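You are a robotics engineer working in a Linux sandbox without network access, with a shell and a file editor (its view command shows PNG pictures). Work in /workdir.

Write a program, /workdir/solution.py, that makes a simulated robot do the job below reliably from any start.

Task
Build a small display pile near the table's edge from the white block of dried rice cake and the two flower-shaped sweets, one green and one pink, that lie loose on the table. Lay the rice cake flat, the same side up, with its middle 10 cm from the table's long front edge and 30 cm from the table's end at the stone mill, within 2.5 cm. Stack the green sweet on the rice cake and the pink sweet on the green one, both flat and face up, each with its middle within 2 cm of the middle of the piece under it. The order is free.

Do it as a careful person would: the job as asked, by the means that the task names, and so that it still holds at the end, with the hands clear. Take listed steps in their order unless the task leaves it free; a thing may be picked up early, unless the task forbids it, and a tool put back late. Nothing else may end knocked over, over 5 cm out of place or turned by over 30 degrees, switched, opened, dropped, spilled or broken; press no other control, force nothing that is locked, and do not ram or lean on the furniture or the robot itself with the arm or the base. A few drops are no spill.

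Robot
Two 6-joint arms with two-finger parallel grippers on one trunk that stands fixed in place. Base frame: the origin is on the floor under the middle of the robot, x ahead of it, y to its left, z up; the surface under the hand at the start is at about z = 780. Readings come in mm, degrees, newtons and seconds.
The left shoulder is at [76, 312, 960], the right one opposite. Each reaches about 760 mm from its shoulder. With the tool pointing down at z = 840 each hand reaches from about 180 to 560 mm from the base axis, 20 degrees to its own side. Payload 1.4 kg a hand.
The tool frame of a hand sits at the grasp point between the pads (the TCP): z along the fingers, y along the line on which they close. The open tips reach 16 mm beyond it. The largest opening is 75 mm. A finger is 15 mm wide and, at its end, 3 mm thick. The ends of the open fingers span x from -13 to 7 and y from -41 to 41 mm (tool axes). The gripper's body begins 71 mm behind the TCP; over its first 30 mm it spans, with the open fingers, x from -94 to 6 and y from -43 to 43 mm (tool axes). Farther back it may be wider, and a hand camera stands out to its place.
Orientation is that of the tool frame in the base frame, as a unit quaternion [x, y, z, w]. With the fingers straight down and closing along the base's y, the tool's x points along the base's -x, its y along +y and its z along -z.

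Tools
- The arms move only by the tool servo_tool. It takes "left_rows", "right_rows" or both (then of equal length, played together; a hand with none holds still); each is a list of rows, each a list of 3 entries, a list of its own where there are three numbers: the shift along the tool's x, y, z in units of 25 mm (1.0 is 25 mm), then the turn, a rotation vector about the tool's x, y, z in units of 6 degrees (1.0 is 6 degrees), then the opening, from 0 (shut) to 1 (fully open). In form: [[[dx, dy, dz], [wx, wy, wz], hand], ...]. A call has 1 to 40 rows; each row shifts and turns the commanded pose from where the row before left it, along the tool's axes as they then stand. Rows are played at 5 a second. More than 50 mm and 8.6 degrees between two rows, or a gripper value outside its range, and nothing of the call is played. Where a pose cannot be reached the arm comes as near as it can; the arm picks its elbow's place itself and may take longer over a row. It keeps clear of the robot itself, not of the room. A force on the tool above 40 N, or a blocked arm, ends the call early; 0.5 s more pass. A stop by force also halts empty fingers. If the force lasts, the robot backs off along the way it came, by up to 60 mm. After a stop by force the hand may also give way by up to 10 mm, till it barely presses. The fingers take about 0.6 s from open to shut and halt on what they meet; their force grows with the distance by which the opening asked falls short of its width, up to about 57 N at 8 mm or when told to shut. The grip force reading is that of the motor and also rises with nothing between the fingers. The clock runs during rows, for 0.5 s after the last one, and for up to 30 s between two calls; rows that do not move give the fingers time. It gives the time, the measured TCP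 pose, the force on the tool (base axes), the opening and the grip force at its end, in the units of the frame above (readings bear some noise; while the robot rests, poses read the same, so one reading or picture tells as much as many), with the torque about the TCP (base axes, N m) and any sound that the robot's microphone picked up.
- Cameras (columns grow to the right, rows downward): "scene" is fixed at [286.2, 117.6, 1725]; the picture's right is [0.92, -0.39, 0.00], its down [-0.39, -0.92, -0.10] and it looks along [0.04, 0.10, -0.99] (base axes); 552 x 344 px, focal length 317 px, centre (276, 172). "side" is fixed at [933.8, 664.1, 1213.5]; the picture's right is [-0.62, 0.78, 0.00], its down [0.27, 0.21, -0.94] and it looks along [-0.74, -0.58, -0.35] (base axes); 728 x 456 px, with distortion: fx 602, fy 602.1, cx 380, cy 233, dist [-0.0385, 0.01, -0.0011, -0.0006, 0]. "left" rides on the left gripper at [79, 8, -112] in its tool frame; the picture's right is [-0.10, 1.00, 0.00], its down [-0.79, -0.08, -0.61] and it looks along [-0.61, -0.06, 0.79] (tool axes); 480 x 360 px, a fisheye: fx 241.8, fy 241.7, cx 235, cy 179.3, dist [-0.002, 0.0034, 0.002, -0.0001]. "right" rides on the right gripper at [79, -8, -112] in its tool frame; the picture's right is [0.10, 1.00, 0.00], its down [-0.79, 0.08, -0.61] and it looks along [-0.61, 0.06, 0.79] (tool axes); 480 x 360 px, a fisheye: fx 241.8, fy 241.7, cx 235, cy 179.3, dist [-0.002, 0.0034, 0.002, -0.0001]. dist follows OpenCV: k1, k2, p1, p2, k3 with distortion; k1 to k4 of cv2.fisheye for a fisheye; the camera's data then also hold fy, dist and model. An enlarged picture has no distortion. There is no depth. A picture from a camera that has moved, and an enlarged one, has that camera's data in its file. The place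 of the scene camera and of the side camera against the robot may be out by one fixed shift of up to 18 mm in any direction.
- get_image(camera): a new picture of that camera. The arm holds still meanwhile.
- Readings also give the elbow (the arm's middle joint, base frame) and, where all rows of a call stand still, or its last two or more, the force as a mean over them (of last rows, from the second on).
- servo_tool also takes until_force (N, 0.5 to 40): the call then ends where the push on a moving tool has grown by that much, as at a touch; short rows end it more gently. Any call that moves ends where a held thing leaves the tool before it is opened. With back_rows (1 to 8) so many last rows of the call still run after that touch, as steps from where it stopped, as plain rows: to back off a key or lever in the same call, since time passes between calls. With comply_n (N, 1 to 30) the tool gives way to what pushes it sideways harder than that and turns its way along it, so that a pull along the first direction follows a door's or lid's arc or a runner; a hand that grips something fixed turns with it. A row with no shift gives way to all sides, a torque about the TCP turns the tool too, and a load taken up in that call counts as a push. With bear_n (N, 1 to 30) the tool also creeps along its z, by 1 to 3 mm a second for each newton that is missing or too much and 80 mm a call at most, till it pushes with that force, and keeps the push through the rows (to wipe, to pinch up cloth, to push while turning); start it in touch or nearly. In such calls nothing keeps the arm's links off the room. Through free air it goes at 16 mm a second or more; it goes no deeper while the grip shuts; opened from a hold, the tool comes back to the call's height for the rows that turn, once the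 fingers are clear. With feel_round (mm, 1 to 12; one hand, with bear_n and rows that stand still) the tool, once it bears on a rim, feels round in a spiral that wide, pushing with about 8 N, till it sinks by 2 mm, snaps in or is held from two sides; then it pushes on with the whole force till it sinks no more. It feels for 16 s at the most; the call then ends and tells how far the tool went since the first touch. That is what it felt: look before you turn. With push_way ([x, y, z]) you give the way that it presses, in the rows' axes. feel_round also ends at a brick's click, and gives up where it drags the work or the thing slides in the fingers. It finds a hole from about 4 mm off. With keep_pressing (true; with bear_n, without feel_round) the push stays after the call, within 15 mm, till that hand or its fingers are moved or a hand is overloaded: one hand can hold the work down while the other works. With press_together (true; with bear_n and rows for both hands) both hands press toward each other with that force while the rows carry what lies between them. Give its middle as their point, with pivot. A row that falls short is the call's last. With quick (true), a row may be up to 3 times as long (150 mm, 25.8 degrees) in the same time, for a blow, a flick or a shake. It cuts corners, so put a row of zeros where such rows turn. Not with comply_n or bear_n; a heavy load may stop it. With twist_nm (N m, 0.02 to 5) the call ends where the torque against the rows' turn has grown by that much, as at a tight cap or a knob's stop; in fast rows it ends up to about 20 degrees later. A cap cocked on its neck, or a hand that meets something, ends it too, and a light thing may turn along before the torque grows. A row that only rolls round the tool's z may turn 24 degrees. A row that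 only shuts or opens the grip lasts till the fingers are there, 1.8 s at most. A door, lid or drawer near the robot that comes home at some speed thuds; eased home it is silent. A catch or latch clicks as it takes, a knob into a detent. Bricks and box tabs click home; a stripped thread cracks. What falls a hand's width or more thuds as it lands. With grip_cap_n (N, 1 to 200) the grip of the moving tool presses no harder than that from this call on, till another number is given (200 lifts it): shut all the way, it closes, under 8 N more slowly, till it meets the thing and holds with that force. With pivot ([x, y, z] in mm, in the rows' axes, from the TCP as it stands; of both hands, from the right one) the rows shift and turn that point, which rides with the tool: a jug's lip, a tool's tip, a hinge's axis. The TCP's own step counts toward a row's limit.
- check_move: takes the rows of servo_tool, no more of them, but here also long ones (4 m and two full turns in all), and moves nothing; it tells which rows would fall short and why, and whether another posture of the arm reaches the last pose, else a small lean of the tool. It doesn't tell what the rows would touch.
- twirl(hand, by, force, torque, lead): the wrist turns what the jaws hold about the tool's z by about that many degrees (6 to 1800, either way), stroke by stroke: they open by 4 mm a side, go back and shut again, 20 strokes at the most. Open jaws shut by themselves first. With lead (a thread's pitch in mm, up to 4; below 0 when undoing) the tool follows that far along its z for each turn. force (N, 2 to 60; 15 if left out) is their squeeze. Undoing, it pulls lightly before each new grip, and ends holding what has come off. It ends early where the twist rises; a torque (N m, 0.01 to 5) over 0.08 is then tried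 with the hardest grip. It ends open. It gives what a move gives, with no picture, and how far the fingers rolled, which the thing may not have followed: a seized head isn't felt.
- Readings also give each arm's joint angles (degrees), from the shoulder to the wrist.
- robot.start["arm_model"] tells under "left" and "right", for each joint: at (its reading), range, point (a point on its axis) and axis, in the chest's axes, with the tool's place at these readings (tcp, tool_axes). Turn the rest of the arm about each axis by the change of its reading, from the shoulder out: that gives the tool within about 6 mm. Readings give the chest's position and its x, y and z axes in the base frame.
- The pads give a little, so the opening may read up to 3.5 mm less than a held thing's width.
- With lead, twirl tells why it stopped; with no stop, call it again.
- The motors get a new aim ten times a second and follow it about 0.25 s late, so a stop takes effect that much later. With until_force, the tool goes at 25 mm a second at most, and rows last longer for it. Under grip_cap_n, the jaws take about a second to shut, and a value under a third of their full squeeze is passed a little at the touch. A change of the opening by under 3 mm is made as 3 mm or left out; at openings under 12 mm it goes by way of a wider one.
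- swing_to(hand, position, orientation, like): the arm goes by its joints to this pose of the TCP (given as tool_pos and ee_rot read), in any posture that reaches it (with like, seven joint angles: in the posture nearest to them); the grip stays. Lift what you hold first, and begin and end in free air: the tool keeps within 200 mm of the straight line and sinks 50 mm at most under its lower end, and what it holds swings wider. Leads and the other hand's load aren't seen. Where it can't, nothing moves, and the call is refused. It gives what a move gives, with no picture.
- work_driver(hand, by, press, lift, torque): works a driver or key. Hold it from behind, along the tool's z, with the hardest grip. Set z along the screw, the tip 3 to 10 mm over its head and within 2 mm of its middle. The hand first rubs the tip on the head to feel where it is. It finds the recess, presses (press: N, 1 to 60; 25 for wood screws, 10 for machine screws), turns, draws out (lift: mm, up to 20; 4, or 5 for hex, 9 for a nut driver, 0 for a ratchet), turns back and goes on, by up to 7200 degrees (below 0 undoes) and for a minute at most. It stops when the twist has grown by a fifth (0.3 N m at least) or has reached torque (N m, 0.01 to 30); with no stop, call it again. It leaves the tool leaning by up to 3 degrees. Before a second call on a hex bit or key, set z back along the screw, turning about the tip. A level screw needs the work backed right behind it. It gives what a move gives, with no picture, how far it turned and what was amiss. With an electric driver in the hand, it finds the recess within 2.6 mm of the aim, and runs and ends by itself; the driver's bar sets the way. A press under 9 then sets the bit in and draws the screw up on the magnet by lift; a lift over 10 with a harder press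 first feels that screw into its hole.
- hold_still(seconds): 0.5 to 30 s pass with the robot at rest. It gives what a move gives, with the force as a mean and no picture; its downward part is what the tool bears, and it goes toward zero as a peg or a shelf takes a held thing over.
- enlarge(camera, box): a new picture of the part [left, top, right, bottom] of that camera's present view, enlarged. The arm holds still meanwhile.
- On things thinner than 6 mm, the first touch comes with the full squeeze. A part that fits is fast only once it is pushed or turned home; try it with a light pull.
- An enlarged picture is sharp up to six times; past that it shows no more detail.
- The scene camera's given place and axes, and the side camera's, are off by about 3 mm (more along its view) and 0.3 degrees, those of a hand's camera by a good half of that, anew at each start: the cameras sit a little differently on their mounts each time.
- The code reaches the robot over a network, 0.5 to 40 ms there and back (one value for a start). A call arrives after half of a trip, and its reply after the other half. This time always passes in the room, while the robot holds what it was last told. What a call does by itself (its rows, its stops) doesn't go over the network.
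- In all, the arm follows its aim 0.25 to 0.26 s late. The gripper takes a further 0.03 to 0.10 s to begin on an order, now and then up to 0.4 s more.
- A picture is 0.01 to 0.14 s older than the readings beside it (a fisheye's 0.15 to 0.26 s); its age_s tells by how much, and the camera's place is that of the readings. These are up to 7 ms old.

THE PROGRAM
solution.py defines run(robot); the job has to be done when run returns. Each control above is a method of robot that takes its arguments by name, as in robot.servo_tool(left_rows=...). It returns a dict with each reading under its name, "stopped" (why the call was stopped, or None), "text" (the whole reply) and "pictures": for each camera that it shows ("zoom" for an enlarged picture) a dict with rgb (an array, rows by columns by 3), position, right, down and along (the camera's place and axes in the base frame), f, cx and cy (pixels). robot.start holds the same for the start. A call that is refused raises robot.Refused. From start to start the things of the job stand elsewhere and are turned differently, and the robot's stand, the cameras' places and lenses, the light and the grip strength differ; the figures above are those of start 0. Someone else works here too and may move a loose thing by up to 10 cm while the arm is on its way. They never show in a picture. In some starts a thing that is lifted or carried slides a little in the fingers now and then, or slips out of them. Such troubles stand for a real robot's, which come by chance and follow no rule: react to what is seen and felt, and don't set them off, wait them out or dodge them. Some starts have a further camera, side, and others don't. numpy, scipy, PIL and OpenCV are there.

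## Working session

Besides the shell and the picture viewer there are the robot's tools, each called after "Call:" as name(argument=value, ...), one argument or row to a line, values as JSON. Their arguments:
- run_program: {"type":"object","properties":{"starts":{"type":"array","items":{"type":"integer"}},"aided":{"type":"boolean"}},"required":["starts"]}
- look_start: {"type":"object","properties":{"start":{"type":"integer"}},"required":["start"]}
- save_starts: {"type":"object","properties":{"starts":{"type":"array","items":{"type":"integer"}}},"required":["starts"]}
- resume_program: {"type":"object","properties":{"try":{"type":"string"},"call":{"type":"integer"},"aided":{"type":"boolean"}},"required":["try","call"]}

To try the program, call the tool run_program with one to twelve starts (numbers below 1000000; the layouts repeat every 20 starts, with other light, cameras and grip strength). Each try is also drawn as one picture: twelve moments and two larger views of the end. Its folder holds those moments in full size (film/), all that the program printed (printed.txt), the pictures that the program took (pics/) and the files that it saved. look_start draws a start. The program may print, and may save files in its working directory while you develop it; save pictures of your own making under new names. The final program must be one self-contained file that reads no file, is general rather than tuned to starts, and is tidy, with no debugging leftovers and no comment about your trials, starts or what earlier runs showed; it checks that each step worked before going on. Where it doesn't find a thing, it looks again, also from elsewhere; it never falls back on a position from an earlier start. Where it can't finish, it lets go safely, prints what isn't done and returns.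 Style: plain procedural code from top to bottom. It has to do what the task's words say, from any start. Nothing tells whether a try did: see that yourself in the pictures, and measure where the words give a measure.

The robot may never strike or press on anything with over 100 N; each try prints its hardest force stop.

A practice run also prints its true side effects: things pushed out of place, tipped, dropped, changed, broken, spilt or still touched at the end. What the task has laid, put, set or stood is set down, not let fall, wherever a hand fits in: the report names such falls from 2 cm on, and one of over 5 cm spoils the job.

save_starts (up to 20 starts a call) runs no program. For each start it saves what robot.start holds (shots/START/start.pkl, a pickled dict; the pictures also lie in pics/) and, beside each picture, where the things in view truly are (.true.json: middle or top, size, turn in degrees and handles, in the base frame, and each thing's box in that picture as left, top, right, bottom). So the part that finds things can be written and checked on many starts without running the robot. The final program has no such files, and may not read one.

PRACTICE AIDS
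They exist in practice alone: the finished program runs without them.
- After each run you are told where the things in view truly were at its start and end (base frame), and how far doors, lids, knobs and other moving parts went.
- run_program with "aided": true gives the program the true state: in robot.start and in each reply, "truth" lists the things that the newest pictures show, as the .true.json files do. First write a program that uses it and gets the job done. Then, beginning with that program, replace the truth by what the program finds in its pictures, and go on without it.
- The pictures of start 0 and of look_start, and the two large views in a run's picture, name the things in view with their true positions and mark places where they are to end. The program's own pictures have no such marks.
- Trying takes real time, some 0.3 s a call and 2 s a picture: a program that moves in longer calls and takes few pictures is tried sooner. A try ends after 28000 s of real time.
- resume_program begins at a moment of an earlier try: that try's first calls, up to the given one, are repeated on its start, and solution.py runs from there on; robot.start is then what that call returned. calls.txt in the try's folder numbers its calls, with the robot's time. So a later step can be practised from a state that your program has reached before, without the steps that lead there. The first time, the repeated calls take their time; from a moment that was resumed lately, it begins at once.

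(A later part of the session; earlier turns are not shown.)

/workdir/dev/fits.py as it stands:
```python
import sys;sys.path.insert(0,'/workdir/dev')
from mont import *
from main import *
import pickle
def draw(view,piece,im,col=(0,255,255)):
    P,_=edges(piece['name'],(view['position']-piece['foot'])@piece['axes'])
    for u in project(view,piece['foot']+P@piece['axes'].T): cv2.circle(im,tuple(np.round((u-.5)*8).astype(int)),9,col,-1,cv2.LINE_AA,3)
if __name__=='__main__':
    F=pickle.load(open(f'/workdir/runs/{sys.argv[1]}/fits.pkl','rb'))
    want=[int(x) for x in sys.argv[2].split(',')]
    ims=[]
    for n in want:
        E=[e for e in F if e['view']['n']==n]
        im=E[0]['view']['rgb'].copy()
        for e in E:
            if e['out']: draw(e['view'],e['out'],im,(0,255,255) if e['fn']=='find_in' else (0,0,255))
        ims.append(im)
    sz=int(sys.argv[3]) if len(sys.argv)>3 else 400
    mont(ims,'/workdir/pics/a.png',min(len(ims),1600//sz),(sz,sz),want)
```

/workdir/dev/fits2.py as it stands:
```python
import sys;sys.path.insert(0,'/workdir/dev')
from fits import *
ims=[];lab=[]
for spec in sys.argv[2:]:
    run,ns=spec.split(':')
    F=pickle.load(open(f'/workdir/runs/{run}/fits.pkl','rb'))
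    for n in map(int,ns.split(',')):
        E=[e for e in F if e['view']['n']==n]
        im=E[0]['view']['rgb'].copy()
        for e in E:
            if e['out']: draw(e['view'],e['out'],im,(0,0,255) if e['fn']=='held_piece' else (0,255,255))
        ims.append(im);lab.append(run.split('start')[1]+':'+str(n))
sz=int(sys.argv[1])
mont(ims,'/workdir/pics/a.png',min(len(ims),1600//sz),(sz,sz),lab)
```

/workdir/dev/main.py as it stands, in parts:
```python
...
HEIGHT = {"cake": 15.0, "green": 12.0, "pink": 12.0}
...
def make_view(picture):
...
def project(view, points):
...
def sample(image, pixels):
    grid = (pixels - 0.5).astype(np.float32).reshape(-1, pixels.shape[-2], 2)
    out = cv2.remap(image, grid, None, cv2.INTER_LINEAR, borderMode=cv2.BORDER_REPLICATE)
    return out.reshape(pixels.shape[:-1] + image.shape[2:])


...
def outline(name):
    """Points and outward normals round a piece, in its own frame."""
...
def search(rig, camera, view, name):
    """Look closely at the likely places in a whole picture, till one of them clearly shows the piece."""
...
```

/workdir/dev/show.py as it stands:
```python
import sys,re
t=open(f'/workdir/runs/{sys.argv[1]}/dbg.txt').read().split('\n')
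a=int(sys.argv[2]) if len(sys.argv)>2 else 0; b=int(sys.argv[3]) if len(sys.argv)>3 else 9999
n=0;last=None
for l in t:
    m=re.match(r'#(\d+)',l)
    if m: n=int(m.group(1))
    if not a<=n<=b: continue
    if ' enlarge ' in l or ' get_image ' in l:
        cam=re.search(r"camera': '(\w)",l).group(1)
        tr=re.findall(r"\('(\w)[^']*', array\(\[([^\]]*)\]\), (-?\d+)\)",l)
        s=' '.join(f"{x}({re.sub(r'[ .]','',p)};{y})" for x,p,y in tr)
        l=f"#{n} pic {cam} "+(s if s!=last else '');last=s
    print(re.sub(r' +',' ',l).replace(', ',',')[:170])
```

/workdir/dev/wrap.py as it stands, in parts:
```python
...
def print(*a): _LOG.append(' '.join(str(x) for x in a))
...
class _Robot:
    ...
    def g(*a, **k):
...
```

```bash
cd /workdir && python dev/show.py 029_start725 130 215 | grep -v '^G' | grep -v 'find_in \(pink\|green\)' | cut -c1-170 | head -90; grep -n 'force on the tool' runs/029_start730/dbg.txt | cut -c1-60
```

```text
#130 pic s d(338,61,787;-132) p(418,31,786;-58) p(387,-108,786;152)
#131 pic s 
 > find_in cake [339.4 57. 780. ] up[-0. -0.] yaw48 s0.90 c0.05 d0
#132 pic s 
#133 pic s 
 > next_step [cake,[339.4 7. 780. ],None]
#134 check_move {'left_rows': [[[5.6722735937667315,-6.549632125749164,1.643692485826921],[0.9013643173884266,-0.9007112648828155,7.0450305997779665],1.0],[[0.00694178068
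 > plan_carry {'yaw': -41.9,'tilt': 15.0,'place_tilt': 15.0,'approach': 15.0,'cost': 4.5,'hand': 'left','place_yaw': -46.4,'lift': 17.4}
#135 t728.8 l rows14 [307.2 85.9 923.7] F[-2.8,2.8,-1.3] w75.1 g0.1 j[40,9,0,107,50,90,1] 
#136 t730.0 l rows3 [326. 70.5 875.9] F[0.4,1.7,3.3] w75.1 g0.0 j[41,17,0,109,39,90,-1] 
#137 pic l 
 > find_in cake [340.7 51.8 780.2] up[-3.1 2.5] yaw50 s0.84 c0.07 d0
#138 t732.6 l rows5 [332.5 62.8 839.8] F[-0.3,-0.8,2.0] w75.1 g0.1 j[41,19,0,115,27,90,0] 
#139 pic l 
 > find_in cake [339.8 52. 780.7] up[-2.8 1.7] yaw49 s0.80 c0.19 d0
#140 t734.2 l rows4 [335.3 55.5 815.1] F[0.6,1.0,1.8] w75.1 g0.1 j[42,24,0,115,23,91,1] 
#141 pic l 
 > find_in cake [340.1 51.7 779. ] up[-2.8 1.8] yaw49 s0.69 c0.28 d0
#142 t736.0 l rows5 [336.2 55.1 799.9] F[-2.1,0.9,3.6] w75.1 g0.0 j[42,26,0,115,21,91,1] 
#143 pic l 
 > find_in cake [334.8 44.5 778.4] up[-2.8 1.8] yaw50 s0.59 c0.33 d0
#144 t737.4 l rows3 [335.1 53.9 800.2] F[1.5,3.2,5.0] w74.8 g0.1 j[42,26,0,115,21,92,2] 
#145 pic l 
 > find_in cake [335.9 45.1 778. ] up[-2.8 1.8] yaw50 s0.59 c0.33 d0
#146 t738.7 l rows3 [334.9 53.7 800.6] F[2.0,4.5,3.4] w74.8 g0.0 j[42,26,0,115,21,92,2] 
#147 t739.9 l rows3 [334.6 53.7 800.9] F[2.4,3.2,1.9] w74.8 g0.1 j[43,26,0,115,21,92,2] 
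#148 t741.0 l rows3 [331.5 50.2 800.9] F[0.9,0.9,0.7] w75.1 g0.0 j[43,26,0,115,21,92,3] 
#149 t742.1 l rows3 [331. 50.6 801. ] F[1.1,0.9,-0.9] w75.1 g0.0 j[43,26,0,115,21,92,3] 
#150 t743.2 l rows3 [330. 51.4 801.1] F[0.6,0.4,-1.7] w75.1 g0.0 j[43,26,0,115,22,92,3] 
 > ease_off None
 > reach_round cake [335.9 45.1 778. ] up[-2.8 1.8] yaw50 s0.59 c0.33 d0
#151 t858.9 l rows4 [328.4 48.9 850.5] F[-0.7,1.0,-1.6] w74.5 g0.2 j[43,21,0,110,32,92,3] 
#152 t859.8 l rows2 [328.5 49.2 854.2] F[0.1,0.3,-1.5] w74.5 g0.1 j[43,20,0,109,33,92,3] 
#153 t861.1 l rows4 [307.8 68.4 938.8] F[-0.5,-0.9,-1.5] w74.5 g0.1 j[43,9,0,104,50,90,0] 
#154 t864.5 l rows14 [ 284.1 515.7 1002.1] F[-4.4,-5.9,-3.9] w74.5 g0.1 j[-44,19,0,78,83,89,0] 
#155 pic s d(342,46,787;-131) p(418,31,786;-58) p(387,-108,786;152)
#156 pic s 
 > find_in cake [343.1 41.4 780. ] up[-0. 0.] yaw49 s0.92 c0.06 d0
#157 pic s 
#158 pic s 
 > next_step [cake,[343.1 -8.6 780. ],None]
#159 check_move {'left_rows': [[[5.81395494757277,-6.810647689254022,1.6391632789758024],[0.8844295339856617,-0.9228176545739822,7.174082830805381],1.0],[[-0.182005504130
 > plan_carry {'yaw': -41.1,'tilt': 15.0,'place_tilt': 15.0,'approach': 15.0,'cost': 4.5,'hand': 'left','place_yaw': -47.5,'lift': 17.4}
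#160 t869.8 l rows14 [314.3 73.7 925.9] F[-2.7,1.8,0.6] w74.5 g0.0 j[41,12,0,103,51,89,0] 
#161 t870.9 l rows3 [329. 55.2 875. ] F[3.6,-1.3,1.9] w74.5 g0.0 j[42,19,0,106,39,90,1] 
#162 pic l 
 > find_in cake [343.9 36.6 780.1] up[-3. 2.2] yaw50 s0.83 c0.08 d0
#163 t873.1 l rows5 [334. 45. 839.8] F[0.4,1.4,1.0] w74.5 g0.1 j[43,22,0,111,29,92,3] 
#164 pic l 
 > find_in cake [343.8 36. 780.3] up[-2.4 2.5] yaw50 s0.79 c0.17 d0
#165 t874.6 l rows4 [339.2 39.6 814.1] F[-0.4,0.7,0.9] w74.5 g0.1 j[43,27,0,111,24,91,3] 
#166 pic l 
 > find_in cake [344.7 36.8 778.9] up[-2.4 2.5] yaw50 s0.73 c0.29 d0
#167 t876.4 l rows5 [341.5 37.2 799.6] F[-1.5,0.9,2.8] w74.5 g0.1 j[43,29,0,112,21,90,3] 
#168 pic l 
 > find_in None
 > reach_round None
#169 t877.9 l rows4 [339. 41.1 845.9] F[0.4,0.1,-1.8] w74.5 g0.1 j[43,23,0,108,31,90,3] 
#170 t878.8 l rows2 [338.7 41.4 853.5] F[1.9,-2.6,-2.3] w74.5 g0.1 j[43,23,0,106,33,90,3] 
#171 t880.1 l rows4 [320.2 60.4 939.7] F[-0.2,-0.4,-2.0] w74.5 g0.0 j[43,12,0,100,51,90,0] 
#172 t883.5 l rows14 [278.3 517.9 998.9] F[-2.8,-3.2,-2.4] w74.5 g0.1 j[-45,18,0,79,83,89,-1] 
#173 pic s 
#174 pic s 
 > find_in cake [343.1 41.4 780. ] up[-0. 0.] yaw49 s0.92 c0.05 d0
#175 pic s 
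#176 pic s 
 > next_step [cake,[343.1 -8.6 780. ],None]
#177 check_move {'left_rows': [[[5.784156186712032,-6.894673676898042,1.6224459378664378],[0.8601547576166398,-0.9332081388077521,7.199191442077051],1.0],[[-0.28717433452
 > plan_carry {'yaw': -41.1,'tilt': 15.0,'place_tilt': 15.0,'approach': 15.0,'cost': 4.5,'hand': 'left','place_yaw': -47.5,'lift': 17.4}
#178 t888.7 l rows14 [317.3 72.2 924.2] F[-4.8,3.5,-2.2] w74.5 g0.1 j[41,13,0,102,50,90,0] 
#179 t889.9 l rows3 [327.7 55.5 875.7] F[1.4,-0.3,2.3] w74.5 g0.0 j[42,19,0,106,40,90,1] 
#180 pic l 
 > find_in cake [344.2 36.4 780.5] up[-2.7 2.5] yaw50 s0.81 c0.07 d0
#181 t892.1 l rows5 [335.5 43.2 840.1] F[-2.1,1.9,0.8] w74.5 g0.1 j[43,23,0,110,29,91,3] 
#182 pic l 
 > find_in cake [343.9 36.2 779.9] up[-2.4 2.3] yaw50 s0.83 c0.17 d0
#183 t893.6 l rows4 [339. 40.1 815.3] F[0.4,-0.4,1.5] w74.5 g0.1 j[43,26,0,111,24,91,3] 
#184 pic l 
 > find_in cake [344.1 36. 778.8] up[-2.3 2.3] yaw50 s0.74 c0.28 d0
#185 t895.3 l rows5 [340.7 38.6 799.3] F[-1.2,1.3,4.2] w74.5 g0.0 j[43,29,0,112,21,90,3] 
#186 pic l 
 > find_in None
 > reach_round None
#187 t896.8 l rows4 [337.9 40.6 844.9] F[0.5,0.5,-2.6] w74.5 g0.1 j[43,24,0,107,32,90,3] 
#188 t897.8 l rows2 [337.6 41.5 854.8] F[-0.3,-0.5,-1.4] w74.5 g0.0 j[43,23,0,106,34,90,3] 
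#189 t899.1 l rows4 [319.2 59.6 941. ] F[2.1,-1.7,0.1] w74.5 g0.0 j[43,12,0,100,51,90,0] 
#190 t902.4 l rows14 [ 285.1 516.1 1000.6] F[-3.2,-2.9,-1.7] w74.5 g0.1 j[-44,19,0,78,83,89,0] 
#191 pic s 
#192 pic s 
 > find_in cake [343.1 41.4 780. ] up[-0. 0.] yaw49 s0.92 c0.05 d0
```

```bash
cd /workdir && python dev/fits2.py 400 029_start725:137,139,141,143,162,164,166,168; python dev/show.py 029_start730 130 260 | grep -v '^G' | grep -v 'find_in \(pink\|green\)' | grep -B22 -A6 'force on the' | cut -c1-200
```

```text
(no output)
```

View /workdir/pics/a.png

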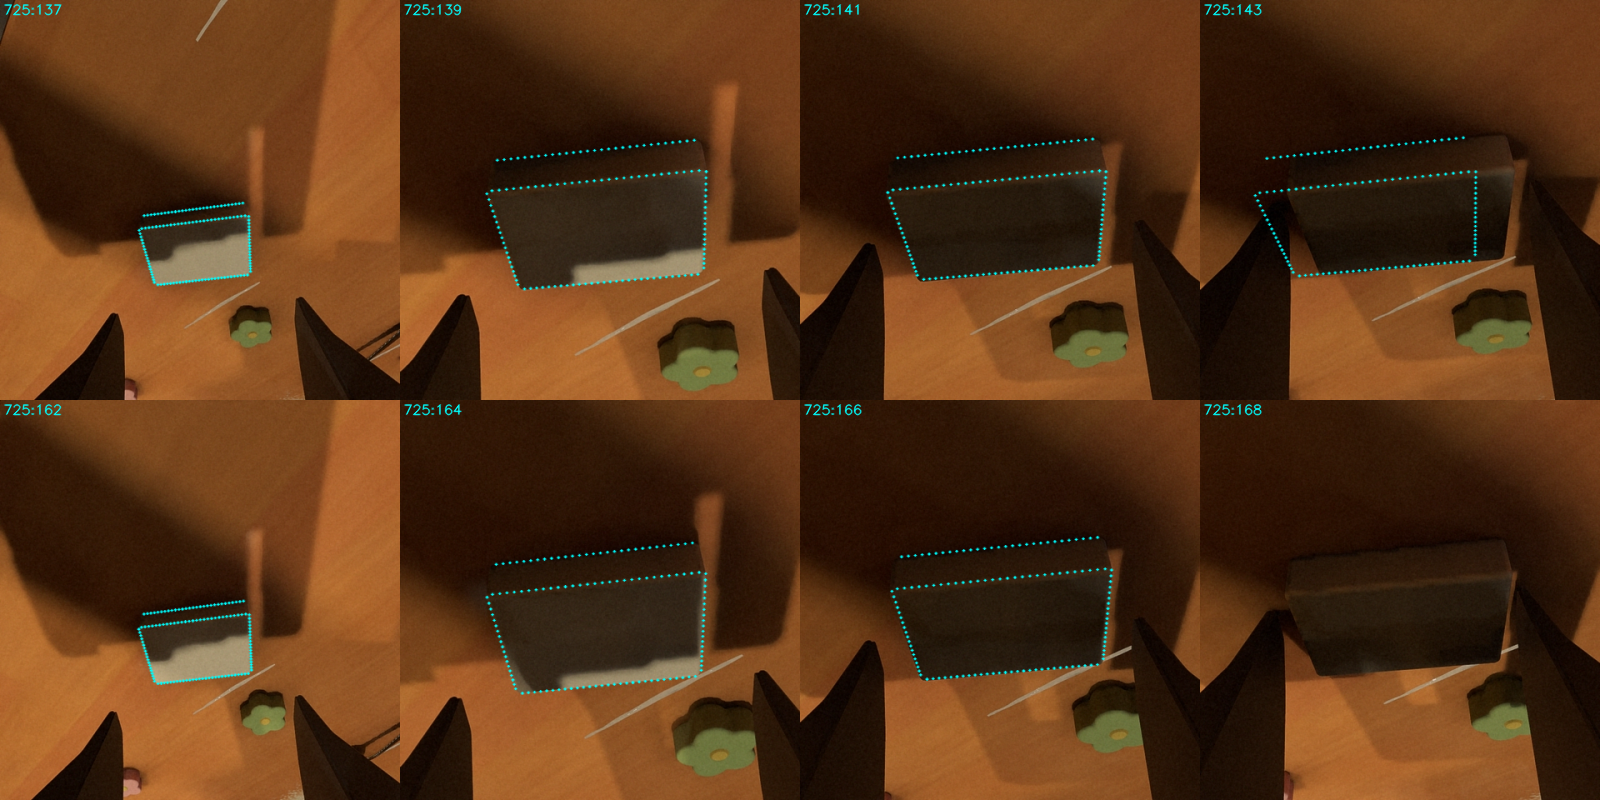

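```bash
cd /workdir && cat > /tmp/col.py <<'E'
import sys;sys.path.insert(0,'/workdir/dev')
import glob,pickle,numpy as np
import main as M
rows=[];nones=[]
for f in sorted(glob.glob('runs/0*/fits.pkl')):
    r=int(f.split('/')[1][:3])
    if r<14: continue
    try: F=pickle.load(open(f,'rb'))
    except Exception: continue
    for e in F:
        o=e['out']; v=e['view']
        if e['fn']!='find_in' or v['position'][2]>1400: continue
        a=e['args']
        if o is None:
            if a[2]<20: nones.append((f.split('/')[1],v['n'],a[0]))
            continue
        name=o['name']; face=M.outline(name)[0]*0.65
        px=M.project(M.make_view(v),o['foot']+(face+M.UP*M.HEIGHT[name])@o['axes'].T)
        rgb=np.median(M.sample(v['rgb'].astype(np.float32),px),0)
        rows.append((f.split('/')[1],v['n'],name,a[2],o['off_colour'],o['support'],rgb))
for name in M.HEIGHT:
    R=[r for r in rows if r[2]==name]
    b=np.array([r[6].mean() for r in R]); c=np.array([r[4] for r in R])
    for lo,hi in((0,25),(25,40),(40,60),(60,100),(100,256)):
        s=(b>=lo)&(b<hi)
        if s.any(): print(name,lo,hi,s.sum(),np.percentile(c[s],[50,90,99,100]).round(2))
print(len(nones),nones)
E
python /tmp/col.py; grep -n 'passed its' runs/029_start730/dbg.txt | cut -c1-100
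```

```text
cake 0 25 15 [0.26 0.32 0.33 0.33]
cake 25 40 144 [0.16 0.27 0.31 0.32]
cake 40 60 461 [0.12 0.21 0.26 0.28]
cake 60 100 220 [0.07 0.15 0.25 0.26]
cake 100 256 1103 [0.04 0.08 0.19 0.31]
green 0 25 95 [0.11 0.2  0.25 0.26]
green 25 40 250 [0.1  0.17 0.27 0.28]
green 40 60 104 [0.08 0.17 0.32 0.32]
green 60 100 336 [0.12 0.17 0.32 0.32]
green 100 256 366 [0.07 0.09 0.16 0.18]
pink 0 25 20 [0.16 0.24 0.3  0.31]
pink 25 40 103 [0.13 0.2  0.27 0.29]
pink 40 60 51 [0.12 0.22 0.23 0.24]
pink 60 100 75 [0.06 0.24 0.3  0.31]
pink 100 256 249 [0.05 0.1  0.16 0.2 ]
109 [('016_start249', 33, 'cake'), ('016_start436', 242, 'green'), ('016_start436', 309, 'green'), ('016_start436', 409, 'green'), ('016_start61', 12, 'cake'), ('016_start62', 146, 'cake'), ('016_start62', 282, 'cake'), ('016_start65', 12, 'cake'), ('017_start13', 93, 'green'), ('017_start13', 158, 'green'), ('017_start18', 53, 'green'), ('017_start18', 134, 'green'), ('017_start25', 54, 'cake'), ('017_start28', 199, 'green'), ('018_start218', 193, 'pink'), ('018_start218', 255, 'pink'), ('018_start218', 373, 'pink'), ('018_start218', 434, 'pink'), ('018_start218', 496, 'pink'), ('018_start218', 657, 'pink'), ('018_start218', 793, 'pink'), ('018_start62', 12, 'cake'), ('018_start62', 199, 'pink'), ('018_start62', 226, 'green'), ('019_start218', 423, 'green'), ('019_start61', 251, 'green'), ('019_start61', 960, 'pink'), ('019_start61', 988, 'pink'), ('019_start61', 1016, 'pink'), ('019_start63', 226, 'pink'), ('020_start12', 333, 'green'), ('020_start4', 100, 'green'), ('020_start4', 128, 'green'), ('020_start4', 156, 'green'), ('020_start4', 186, 'green'), ('020_start4', 216, 'green'), ('020_start4', 246, 'green'), ('020_start4', 275, 'green'), ('020_start4', 305, 'green'), ('020_start4', 334, 'green'), ('020_start4',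 365, 'green'), ('020_start4', 395, 'green'), ('020_start4', 427, 'green'), ('020_start4', 457, 'green'), ('020_start4', 480, 'green'), ('020_start4', 511, 'green'), ('020_start4', 543, 'green'), ('020_start4', 575, 'green'), ('020_start4', 605, 'green'), ('020_start4', 637, 'green'), ('020_start4', 669, 'green'), ('020_start4', 700, 'green'), ('020_start4', 733, 'green'), ('020_start61', 12, 'cake'), ('020_start63', 147, 'green'), ('020_start7', 158, 'cake'), ('020_start7', 197, 'cake'), ('020_start7', 235, 'cake'), ('020_start7', 308, 'cake'), ('020_start7', 347, 'cake'), ('020_start7', 424, 'cake'), ('020_start7', 504, 'cake'), ('020_start7', 547, 'cake'), ('020_start7', 670, 'cake'), ('020_start7', 879, 'cake'), ('021_start101', 107, 'green'), ('021_start103', 189, 'green'), ('021_start110', 12, 'cake'), ('024_start101', 31, 'cake'), ('024_start104', 12, 'cake'), ('025_start106', 12, 'pink'), ('026_start103', 52, 'cake'), ('026_start16', 12, 'cake'), ('026_start256', 67, 'cake'), ('027_start700', 113, 'pink'), ('027_start700', 131, 'pink'), ('027_start701', 12, 'cake'), ('027_start703', 12, 'cake'), ('027_start703', 121, 'green'), ('027_start705', 161, 'green'), ('027_start706', 12, 'pink'), ('027_start706', 159, 'green'), ('027_start707', 55, 'green'), ('027_start708', 254, 'green'), ('027_start708', 738, 'cake'), ('027_start709', 33, 'cake'), ('027_start710', 12, 'cake'), ('028_start720', 12, 'cake'), ('028_start722', 12, 'cake'), ('028_start728', 12, 'cake'), ('029_start725', 125, 'cake'), ('029_start725', 168, 'cake'), ('029_start725', 186, 'cake'), ('029_start725', 204, 'cake'), ('029_start725', 222, 'cake'), ('029_start725', 240, 'cake'), ('029_start725', 258, 'cake'), ('029_start725', 276, 'cake'), ('029_start725', 294, 'cake'), ('029_start725', 312, 'cake'),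 ('029_start725', 330, 'cake'), ('029_start725', 348, 'cake'), ('029_start725', 366, 'cake'), ('029_start725', 384, 'cake'), ('029_start725', 402, 'cake'), ('029_start725', 420, 'cake'), ('029_start725', 438, 'cake'), ('029_start725', 456, 'cake'), ('029_start729', 12, 'cake')]
```

```bash
cd /workdir && grep -n 'reach_round None' runs/029_start730/dbg.txt; python dev/show.py 029_start730 140 230 | grep -v '^G' | grep -v 'find_in \(pink\|green\)' | grep -v 'pic s $' | cut -c1-200 | head -90; grep '^G' runs/029_start730/dbg.txt | awk '$8==1' | head
```

```text
504:  > reach_round None
553:  > reach_round None
602:  > reach_round None
#140 pic s d(240,85,787;-30) p(375,-5,786;86) p(248,20,786;172)
 > find_in None
 > next_step [cake,[253.9 38.7 780. ],None]
#143 check_move {'right_rows': [[[8.72339222926111,7.476156970237619,1.4802093469288258],[-1.17618179045193,-0.7505762058375729,-8.93762671477992],1.0],[[-0.6294673341474
 > plan_carry {'yaw': 60.2,'tilt': 15.0,'place_tilt': 15.0,'approach': 15.0,'cost': 7.7,'hand': 'right','place_yaw': 60.2,'lift': 29.4}
#144 t834.3 r rows17 [235.7 52.2 931.6] F[-2.9,-3.8,-2.0] w75.0 g0.0 j[63,22,0,88,54,89,0] 
#145 t835.4 r rows3 [244.3 70.2 873.1] F[-0.1,-0.1,0.8] w75.0 g0.0 j[64,30,0,91,44,91,2] 
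#146 pic r 
 > find_in cake [228.2 105.2 788.2] up[-1. -6.5] yaw147 s0.86 c0.02 d0
#147 t837.6 r rows5 [223.1 93.2 846.6] F[0.8,2.1,1.1] w75.0 g0.1 j[67,30,0,98,32,92,10] 
#148 pic r 
 > find_in cake [227.2 103.5 787.3] up[ 0.7 -7.1] yaw149 s0.76 c0.01 d0
#149 t839.1 r rows4 [224.9 95.5 827.4] F[-0.6,-0.4,1.0] w75.0 g0.1 j[66,32,0,100,27,89,9] 
#150 pic r 
 > find_in cake [230.4 102.6 785.7] up[ 0.7 -7.2] yaw149 s0.70 c0.02 d0
#151 t841.1 r rows6 [228.3 96.5 803.9] F[-1.2,-0.4,2.2] w75.0 g0.1 j[66,35,0,101,23,88,8] 
#152 pic r 
 > find_in cake [231.3 102.5 784.8] up[ 0.6 -7.3] yaw149 s0.62 c0.03 d0
 > reach_round cake [231.3 102.5 784.8] up[ 0.6 -7.3] yaw149 s0.62 c0.03 d0
#153 t957.3 r rows4 [226.4 97. 839.8] F[0.3,0.1,-2.2] w75.0 g0.1 j[66,32,0,96,32,87,8] 
#154 t958.2 r rows2 [225.6 95.7 856.2] F[0.4,0.2,-2.2] w75.0 g0.1 j[66,30,0,94,35,88,8] 
#155 t959.5 r rows4 [213.6 68. 938. ] F[0.6,-0.2,-1.8] w75.0 g0.1 j[67,19,0,91,49,90,1] 
#156 t963.7 r rows18 [ 279.8 -515. 1006.4] F[-3.6,4.5,-2.3] w75.0 g0.1 j[-45,18,0,78,84,89,0] 
#157 pic s d(233,75,787;-29) p(375,-5,786;86) p(248,20,786;172)
 > find_in cake [247. 78.7 780. ] up[-0. -0.1] yaw151 s0.63 c0.08 d0
 > find_in None
 > find_in None
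 > find_in None
 > find_in None
 > find_in None
 > next_step [cake,[247. 28.7 780. ],None]
#166 check_move {'right_rows': [[[8.55905985113264,7.2291180140520614,1.6645593682701474],[-1.163642910041597,-0.752316546943358,-8.958376746905746],1.0],[[-0.53284195147
 > plan_carry {'yaw': 61.0,'tilt': 15.0,'place_tilt': 15.0,'approach': 15.0,'cost': 7.7,'hand': 'right','place_yaw': 60.4,'lift': 17.4}
#167 t971.5 r rows17 [232. 35.9 929.1] F[-1.7,-5.6,-0.8] w75.0 g0.2 j[62,19,0,93,53,89,0] 
#168 t972.6 r rows3 [237.6 60.9 873.5] F[0.3,-1.3,1.6] w75.0 g0.0 j[64,27,0,95,42,91,2] 
#169 pic r 
 > find_in cake [221. 95. 788.5] up[-0.9 -6. ] yaw148 s0.81 c0.04 d0
#170 t975.1 r rows5 [217. 82. 846.8] F[1.1,0.6,1.5] w75.0 g0.0 j[67,27,0,102,31,91,10] 
#171 pic r 
 > find_in cake [219.9 93.3 787.1] up[ 1.1 -6.9] yaw150 s0.79 c0.01 d0
#172 t976.6 r rows4 [216.3 83.9 829.7] F[-0.6,1.1,1.3] w75.0 g0.0 j[67,29,0,103,27,90,9] ["right hand out of reach,approached as far as the arm can: row 3 (row 3: the arm
#173 pic r 
 > find_in cake [222.1 91.9 787. ] up[ 1.1 -6.9] yaw149 s0.73 c0.02 d0
#174 t977.5 r rows6 [216.2 84.7 829.6] F[0.5,0.7,1.6] w75.0 g0.0 j[67,29,0,103,27,90,9] ["right hand out of reach,approached as far as the arm can: row 1 (row 1: the arm 
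#175 pic r 
 > find_in cake [222.1 91.9 786.9] up[ 1.1 -6.9] yaw149 s0.72 c0.02 d0
#176 t978.5 r rows6 [216.2 84.6 829.6] F[-1.3,0.5,1.3] w75.0 g0.1 j[67,29,0,103,27,90,9] ["right hand out of reach,approached as far as the arm can: row 1 (row 1: the arm
#177 pic r 
 > find_in cake [222.1 92. 786.8] up[ 1. -6.9] yaw149 s0.72 c0.02 d0
#178 t979.5 r rows6 [216.2 84.6 829.5] F[-0.6,1.0,1.1] w75.0 g0.0 j[67,29,0,103,27,90,9] ["right hand out of reach,approached as far as the arm can: row 1 (row 1: the arm
#179 pic r 
 > find_in cake [221.8 91.4 787.2] up[ 1. -6.9] yaw149 s0.69 c0.02 d0
#180 t980.5 r rows6 [216.2 84.5 829.5] F[0.0,0.5,1.3] w75.0 g0.0 j[67,29,0,103,27,90,9] ["right hand out of reach,approached as far as the arm can: row 1 (row 1: the arm 
#181 pic r 
 > find_in cake [222. 92. 786.8] up[ 1. -7.] yaw149 s0.70 c0.02 d0
 > reach_round None
#182 t981.9 r rows3 [215.2 80.5 843.2] F[0.2,-0.1,-2.2] w75.0 g0.1 j[67,28,0,101,32,90,9] 
#183 t982.8 r rows2 [215.8 80.5 855.2] F[-0.6,0.0,-1.4] w75.0 g0.1 j[67,27,0,100,34,90,9] 
#184 t984.1 r rows4 [209.4 53.9 941.9] F[0.5,0.5,-2.5] w75.0 g0.1 j[67,17,0,94,50,89,-1] 
#185 t988.2 r rows18 [ 279.6 -518.3 1001.1] F[-3.6,2.4,-2.3] w75.0 g0.1 j[-45,18,0,79,83,89,-1] 
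 > find_in cake [247. 78.7 780. ] up[-0. -0.1] yaw151 s0.63 c0.07 d0
 > find_in None
 > find_in None
 > find_in None
 > find_in None
 > find_in None
 > next_step [cake,[247. 28.7 780. ],None]
#195 check_move {'right_rows': [[[8.58299655288159,7.291335218085871,1.6095984426275747],[-1.13787152467493,-0.7508430435044123,-8.952723171109723],1.0],[[-0.572131303741
#196 check_move {'right_rows': [[[8.460898618575216,6.918202901395461,1.612680651172383],[-1.6859361810516453,-1.1486639352079664,-8.885724477139066],1.0],[[-0.1353740630
#197 check_move {'right_rows': [[[8.746246690759634,7.790070050790645,1.6100435070139685],[-0.3527263872802388,-0.1813013805954379,-9.004196894439037],1.0],[[-1.110733392
 > plan_carry {'yaw': 60.9,'tilt': 5.0,'place_tilt': 5.0,'approach': 5.0,'cost': 9.2,'hand': 'right','place_yaw': 60.4,'lift': 17.4}
#198 t996.3 r rows17 [241.4 66.5 930.2] F[-2.7,-6.4,-1.6] w75.0 g0.0 j[63,37,0,67,71,89,0] 
#199 t997.4 r rows3 [246. 72.7 873.3] F[-0.4,-0.2,2.3] w75.0 g0.0 j[63,40,0,74,61,90,2] 
#200 pic r 
 > find_in cake [222.3 94. 786.9] up[-0.8 -5.5] yaw148 s0.90 c0.01 d0
#201 t999.9 r rows5 [221.3 82.8 836.9] F[1.6,5.3,-0.3] w75.0 g0.1 j[66,38,0,85,48,90,9] 
#202 pic r 
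 > find_in cake [220.7 93.6 784.5] up[-1. -6.4] yaw148 s0.86 c0.01 d0
#203 t1001.3 r rows3 [217.9 88.9 820.3] F[1.6,4.0,-0.7] w75.0 g0.0 j[66,38,0,90,41,89,9] 
#204 pic r 
 > find_in cake [221.1 92.7 784.3] up[-1. -6.5] yaw148 s0.85 c0.01 d0
#205 t1002.5 r rows5 [218. 89.5 819.1] F[3.3,4.5,0.0] w75.0 g0.1 j[67,38,0,90,40,89,9] ["right hand out of reach,approached as far as the arm can: row 2 (row 2: the arm w
#206 pic r 
 > find_in cake [221.1 93.1 784.3] up[-1. -6.5] yaw148 s0.83 c0.02 d0
#207 t1003.5 r rows5 [218.1 89.8 819. ] F[1.2,0.2,1.1] w75.0 g0.1 j[67,38,0,90,40,89,9] ["right hand out of reach,approached as far as the arm can: row 1 (row 1: the arm 
#208 pic r 
 > find_in cake [221. 92.9 784. ] up[-1.1 -6.6] yaw148 s0.84 c0.02 d0
#209 t1004.5 r rows5 [218. 89.8 819. ] F[1.1,1.1,-0.2] w75.0 g0.0 j[67,38,0,90,40,89,9] ["right hand out of reach,approached as far as the arm can: row 1 (row 1: the arm 
#210 pic r 
 > find_in cake [221. 92.8 784. ] up[-1.1 -6.6] yaw148 s0.84 c0.02 d0
G 60 75 4 50.2 4.5 2.7 1
```

```bash
cd /workdir && cat runs/02[89]_*/dbg.txt | grep '^G' | awk '$4>=3 && $5>55.5' | sort -k5 -n | cut -c9- | paste - - - - ; cat runs/02[89]_*/dbg.txt | grep '^G' | awk '$4>=3 && $4<=4 {n++; if ($6<2) m++} END {print n, m}'; python - <<'E'
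import re,glob,numpy as np
for f in sorted(glob.glob('/workdir/runs/027*/dbg.txt')):
    L=open(f).read().split('\n'); o=[]
    for i,l in enumerate(L):
        if re.match(r'  > reach_round (green|pink)',l):
            o.append(re.search(r' w([\d.]+) g([\d.]+)',L[i+1]).groups())
    print(f.split('/')[3],o[:8])
E
```

```text
3 55.6 2.4 2.5 0	3 55.8 2.5 2.5 0	3 55.8 2.7 3.1 0	3 55.8 2.8 2.7 0
3 55.9 2.3 2.7 0	3 56.0 2.2 2.5 0	3 56.2 1.5 2.7 0	3 56.2 2.1 2.9 0
4 56.2 3.2 2.7 0	3 56.4 2.1 2.7 0	3 56.6 2.4 3.0 0	4 56.8 3.3 2.7 0
3 56.9 2.6 2.5 0	3 57.0 2.1 2.8 0	3 57.0 2.2 2.5 0	3 57.0 2.6 2.9 0
3 57.3 2.3 2.7 0	3 57.3 2.9 2.7 0	3 57.3 3.2 2.9 0	3 57.4 2.8 2.9 0
4 57.8 2.0 2.7 0	4 57.8 2.2 2.7 0	4 57.8 3.0 2.7 0	4 57.8 3.0 2.8 0
3 58.1 2.5 2.7 0	4 58.1 2.3 2.7 0	3 58.3 2.6 2.7 0	3 58.8 2.3 2.6 0
3 58.8 2.6 2.7 0	3 58.8 3.0 2.7 0	4 58.8 2.9 2.6 0	4 58.8 2.9 2.6 0
3 58.9 2.6 2.7 0	3 58.9 2.8 2.7 0	3 59.1 2.7 2.9 0	4 59.2 2.9 2.8 0
4 59.5 3.0 2.7 0	3 59.7 2.9 2.7 0	4 59.8 3.2 2.7 0	3 60.0 2.4 2.8 0
1578 52
027_start700 [('31.4', '8.0'), ('31.7', '2.7'), ('31.2', '6.6')]
027_start701 [('31.2', '8.7'), ('31.5', '7.2')]
027_start702 [('31.3', '7.4'), ('31.4', '7.3')]
027_start703 [('31.4', '5.7'), ('31.4', '6.9')]
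027_start704 [('31.6', '9.3'), ('31.4', '7.8')]
027_start705 [('31.3', '6.5'), ('31.6', '3.9')]
027_start706 [('31.6', '6.4'), ('31.6', '5.0'), ('31.3', '7.0')]
027_start707 [('31.7', '7.4'), ('31.7', '5.7')]
027_start708 [('31.4', '7.0'), ('31.4', '7.9')]
027_start709 [('31.3', '7.0'), ('31.6', '4.1')]
027_start710 [('31.3', '6.8'), ('31.5', '9.7'), ('31.5', '9.5'), ('31.5', '7.3'), ('31.5', '6.9'), ('31.5', '8.8'), ('31.5', '7.3'), ('31.5', '7.2')]
027_start711 [('31.7', '7.2'), ('31.5', '7.6')]
```

```bash
cd /workdir && cat > /tmp/lat.py <<'E'
import re,glob,numpy as np,sys
out=[]
for f in sorted(glob.glob(f'runs/{sys.argv[1]}_*/dbg.txt')):
    L=open(f).read().split('\n'); seq=None
    for l in L:
        if '> plan_carry {' in l: plan=eval(l.split('plan_carry')[1]); seq=[]
        m=re.match(r'#\d+ t[\d.]+ \w rows\d+ \[([^\]]*)\]',l)
        if m: pos=np.array(m.group(1).split(),float)
        m=re.match(r'  > find_in cake \[([^\]]*)\] up\[([^\]]*)\] yaw(-?\d+)',l)
        if m and seq is not None:
            foot=np.array(m.group(1).split(),float); up=np.radians(np.array(m.group(2).split(),float)); yaw=float(m.group(3))
            d=pos-foot; d[:2]-=up*d[2]
            y=min((yaw+90*k for k in range(4)),key=lambda y:abs((y-plan['yaw']-90+180)%360-180))
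            seq.append((d[0]*np.cos(np.radians(y))+d[1]*np.sin(np.radians(y)),d[2]))
        if '> reach_round' in l:
            if 'cake' in l and len(seq)>=4: out.append([s[0] for s in seq[1:4]]+[seq[2][1],seq[3][1]])
            seq=None
        if '> next_step' in l: seq=None
A=np.array(out); np.set_printoptions(suppress=True,precision=1)
print(len(A)); print(np.percentile(np.abs(A),[50,90,99,100],axis=0)); print(np.percentile(A[:,3:],[0,10],axis=0))
E
python /tmp/lat.py '02[89]'; python /tmp/lat.py '02[17]'
```

```text
99
[[ 2.5  1.8  1.1 36.3 21.6]
 [ 5.8  4.3  3.3 38.9 23.9]
 [ 7.7  6.3  9.2 44.1 26.1]
 [ 7.7  6.6  9.5 44.3 28.3]]
[[32.9 16.6]
 [34.3 19.1]]
44
[[ 3.4  1.8  1.3 36.7 21.3]
 [ 7.9  6.   3.5 40.  24.2]
 [ 8.6  7.8  4.8 45.  27.5]
 [ 8.7  8.6  5.1 47.9 27.8]]
[[33.1 18. ]
 [34.3 19.2]]
```

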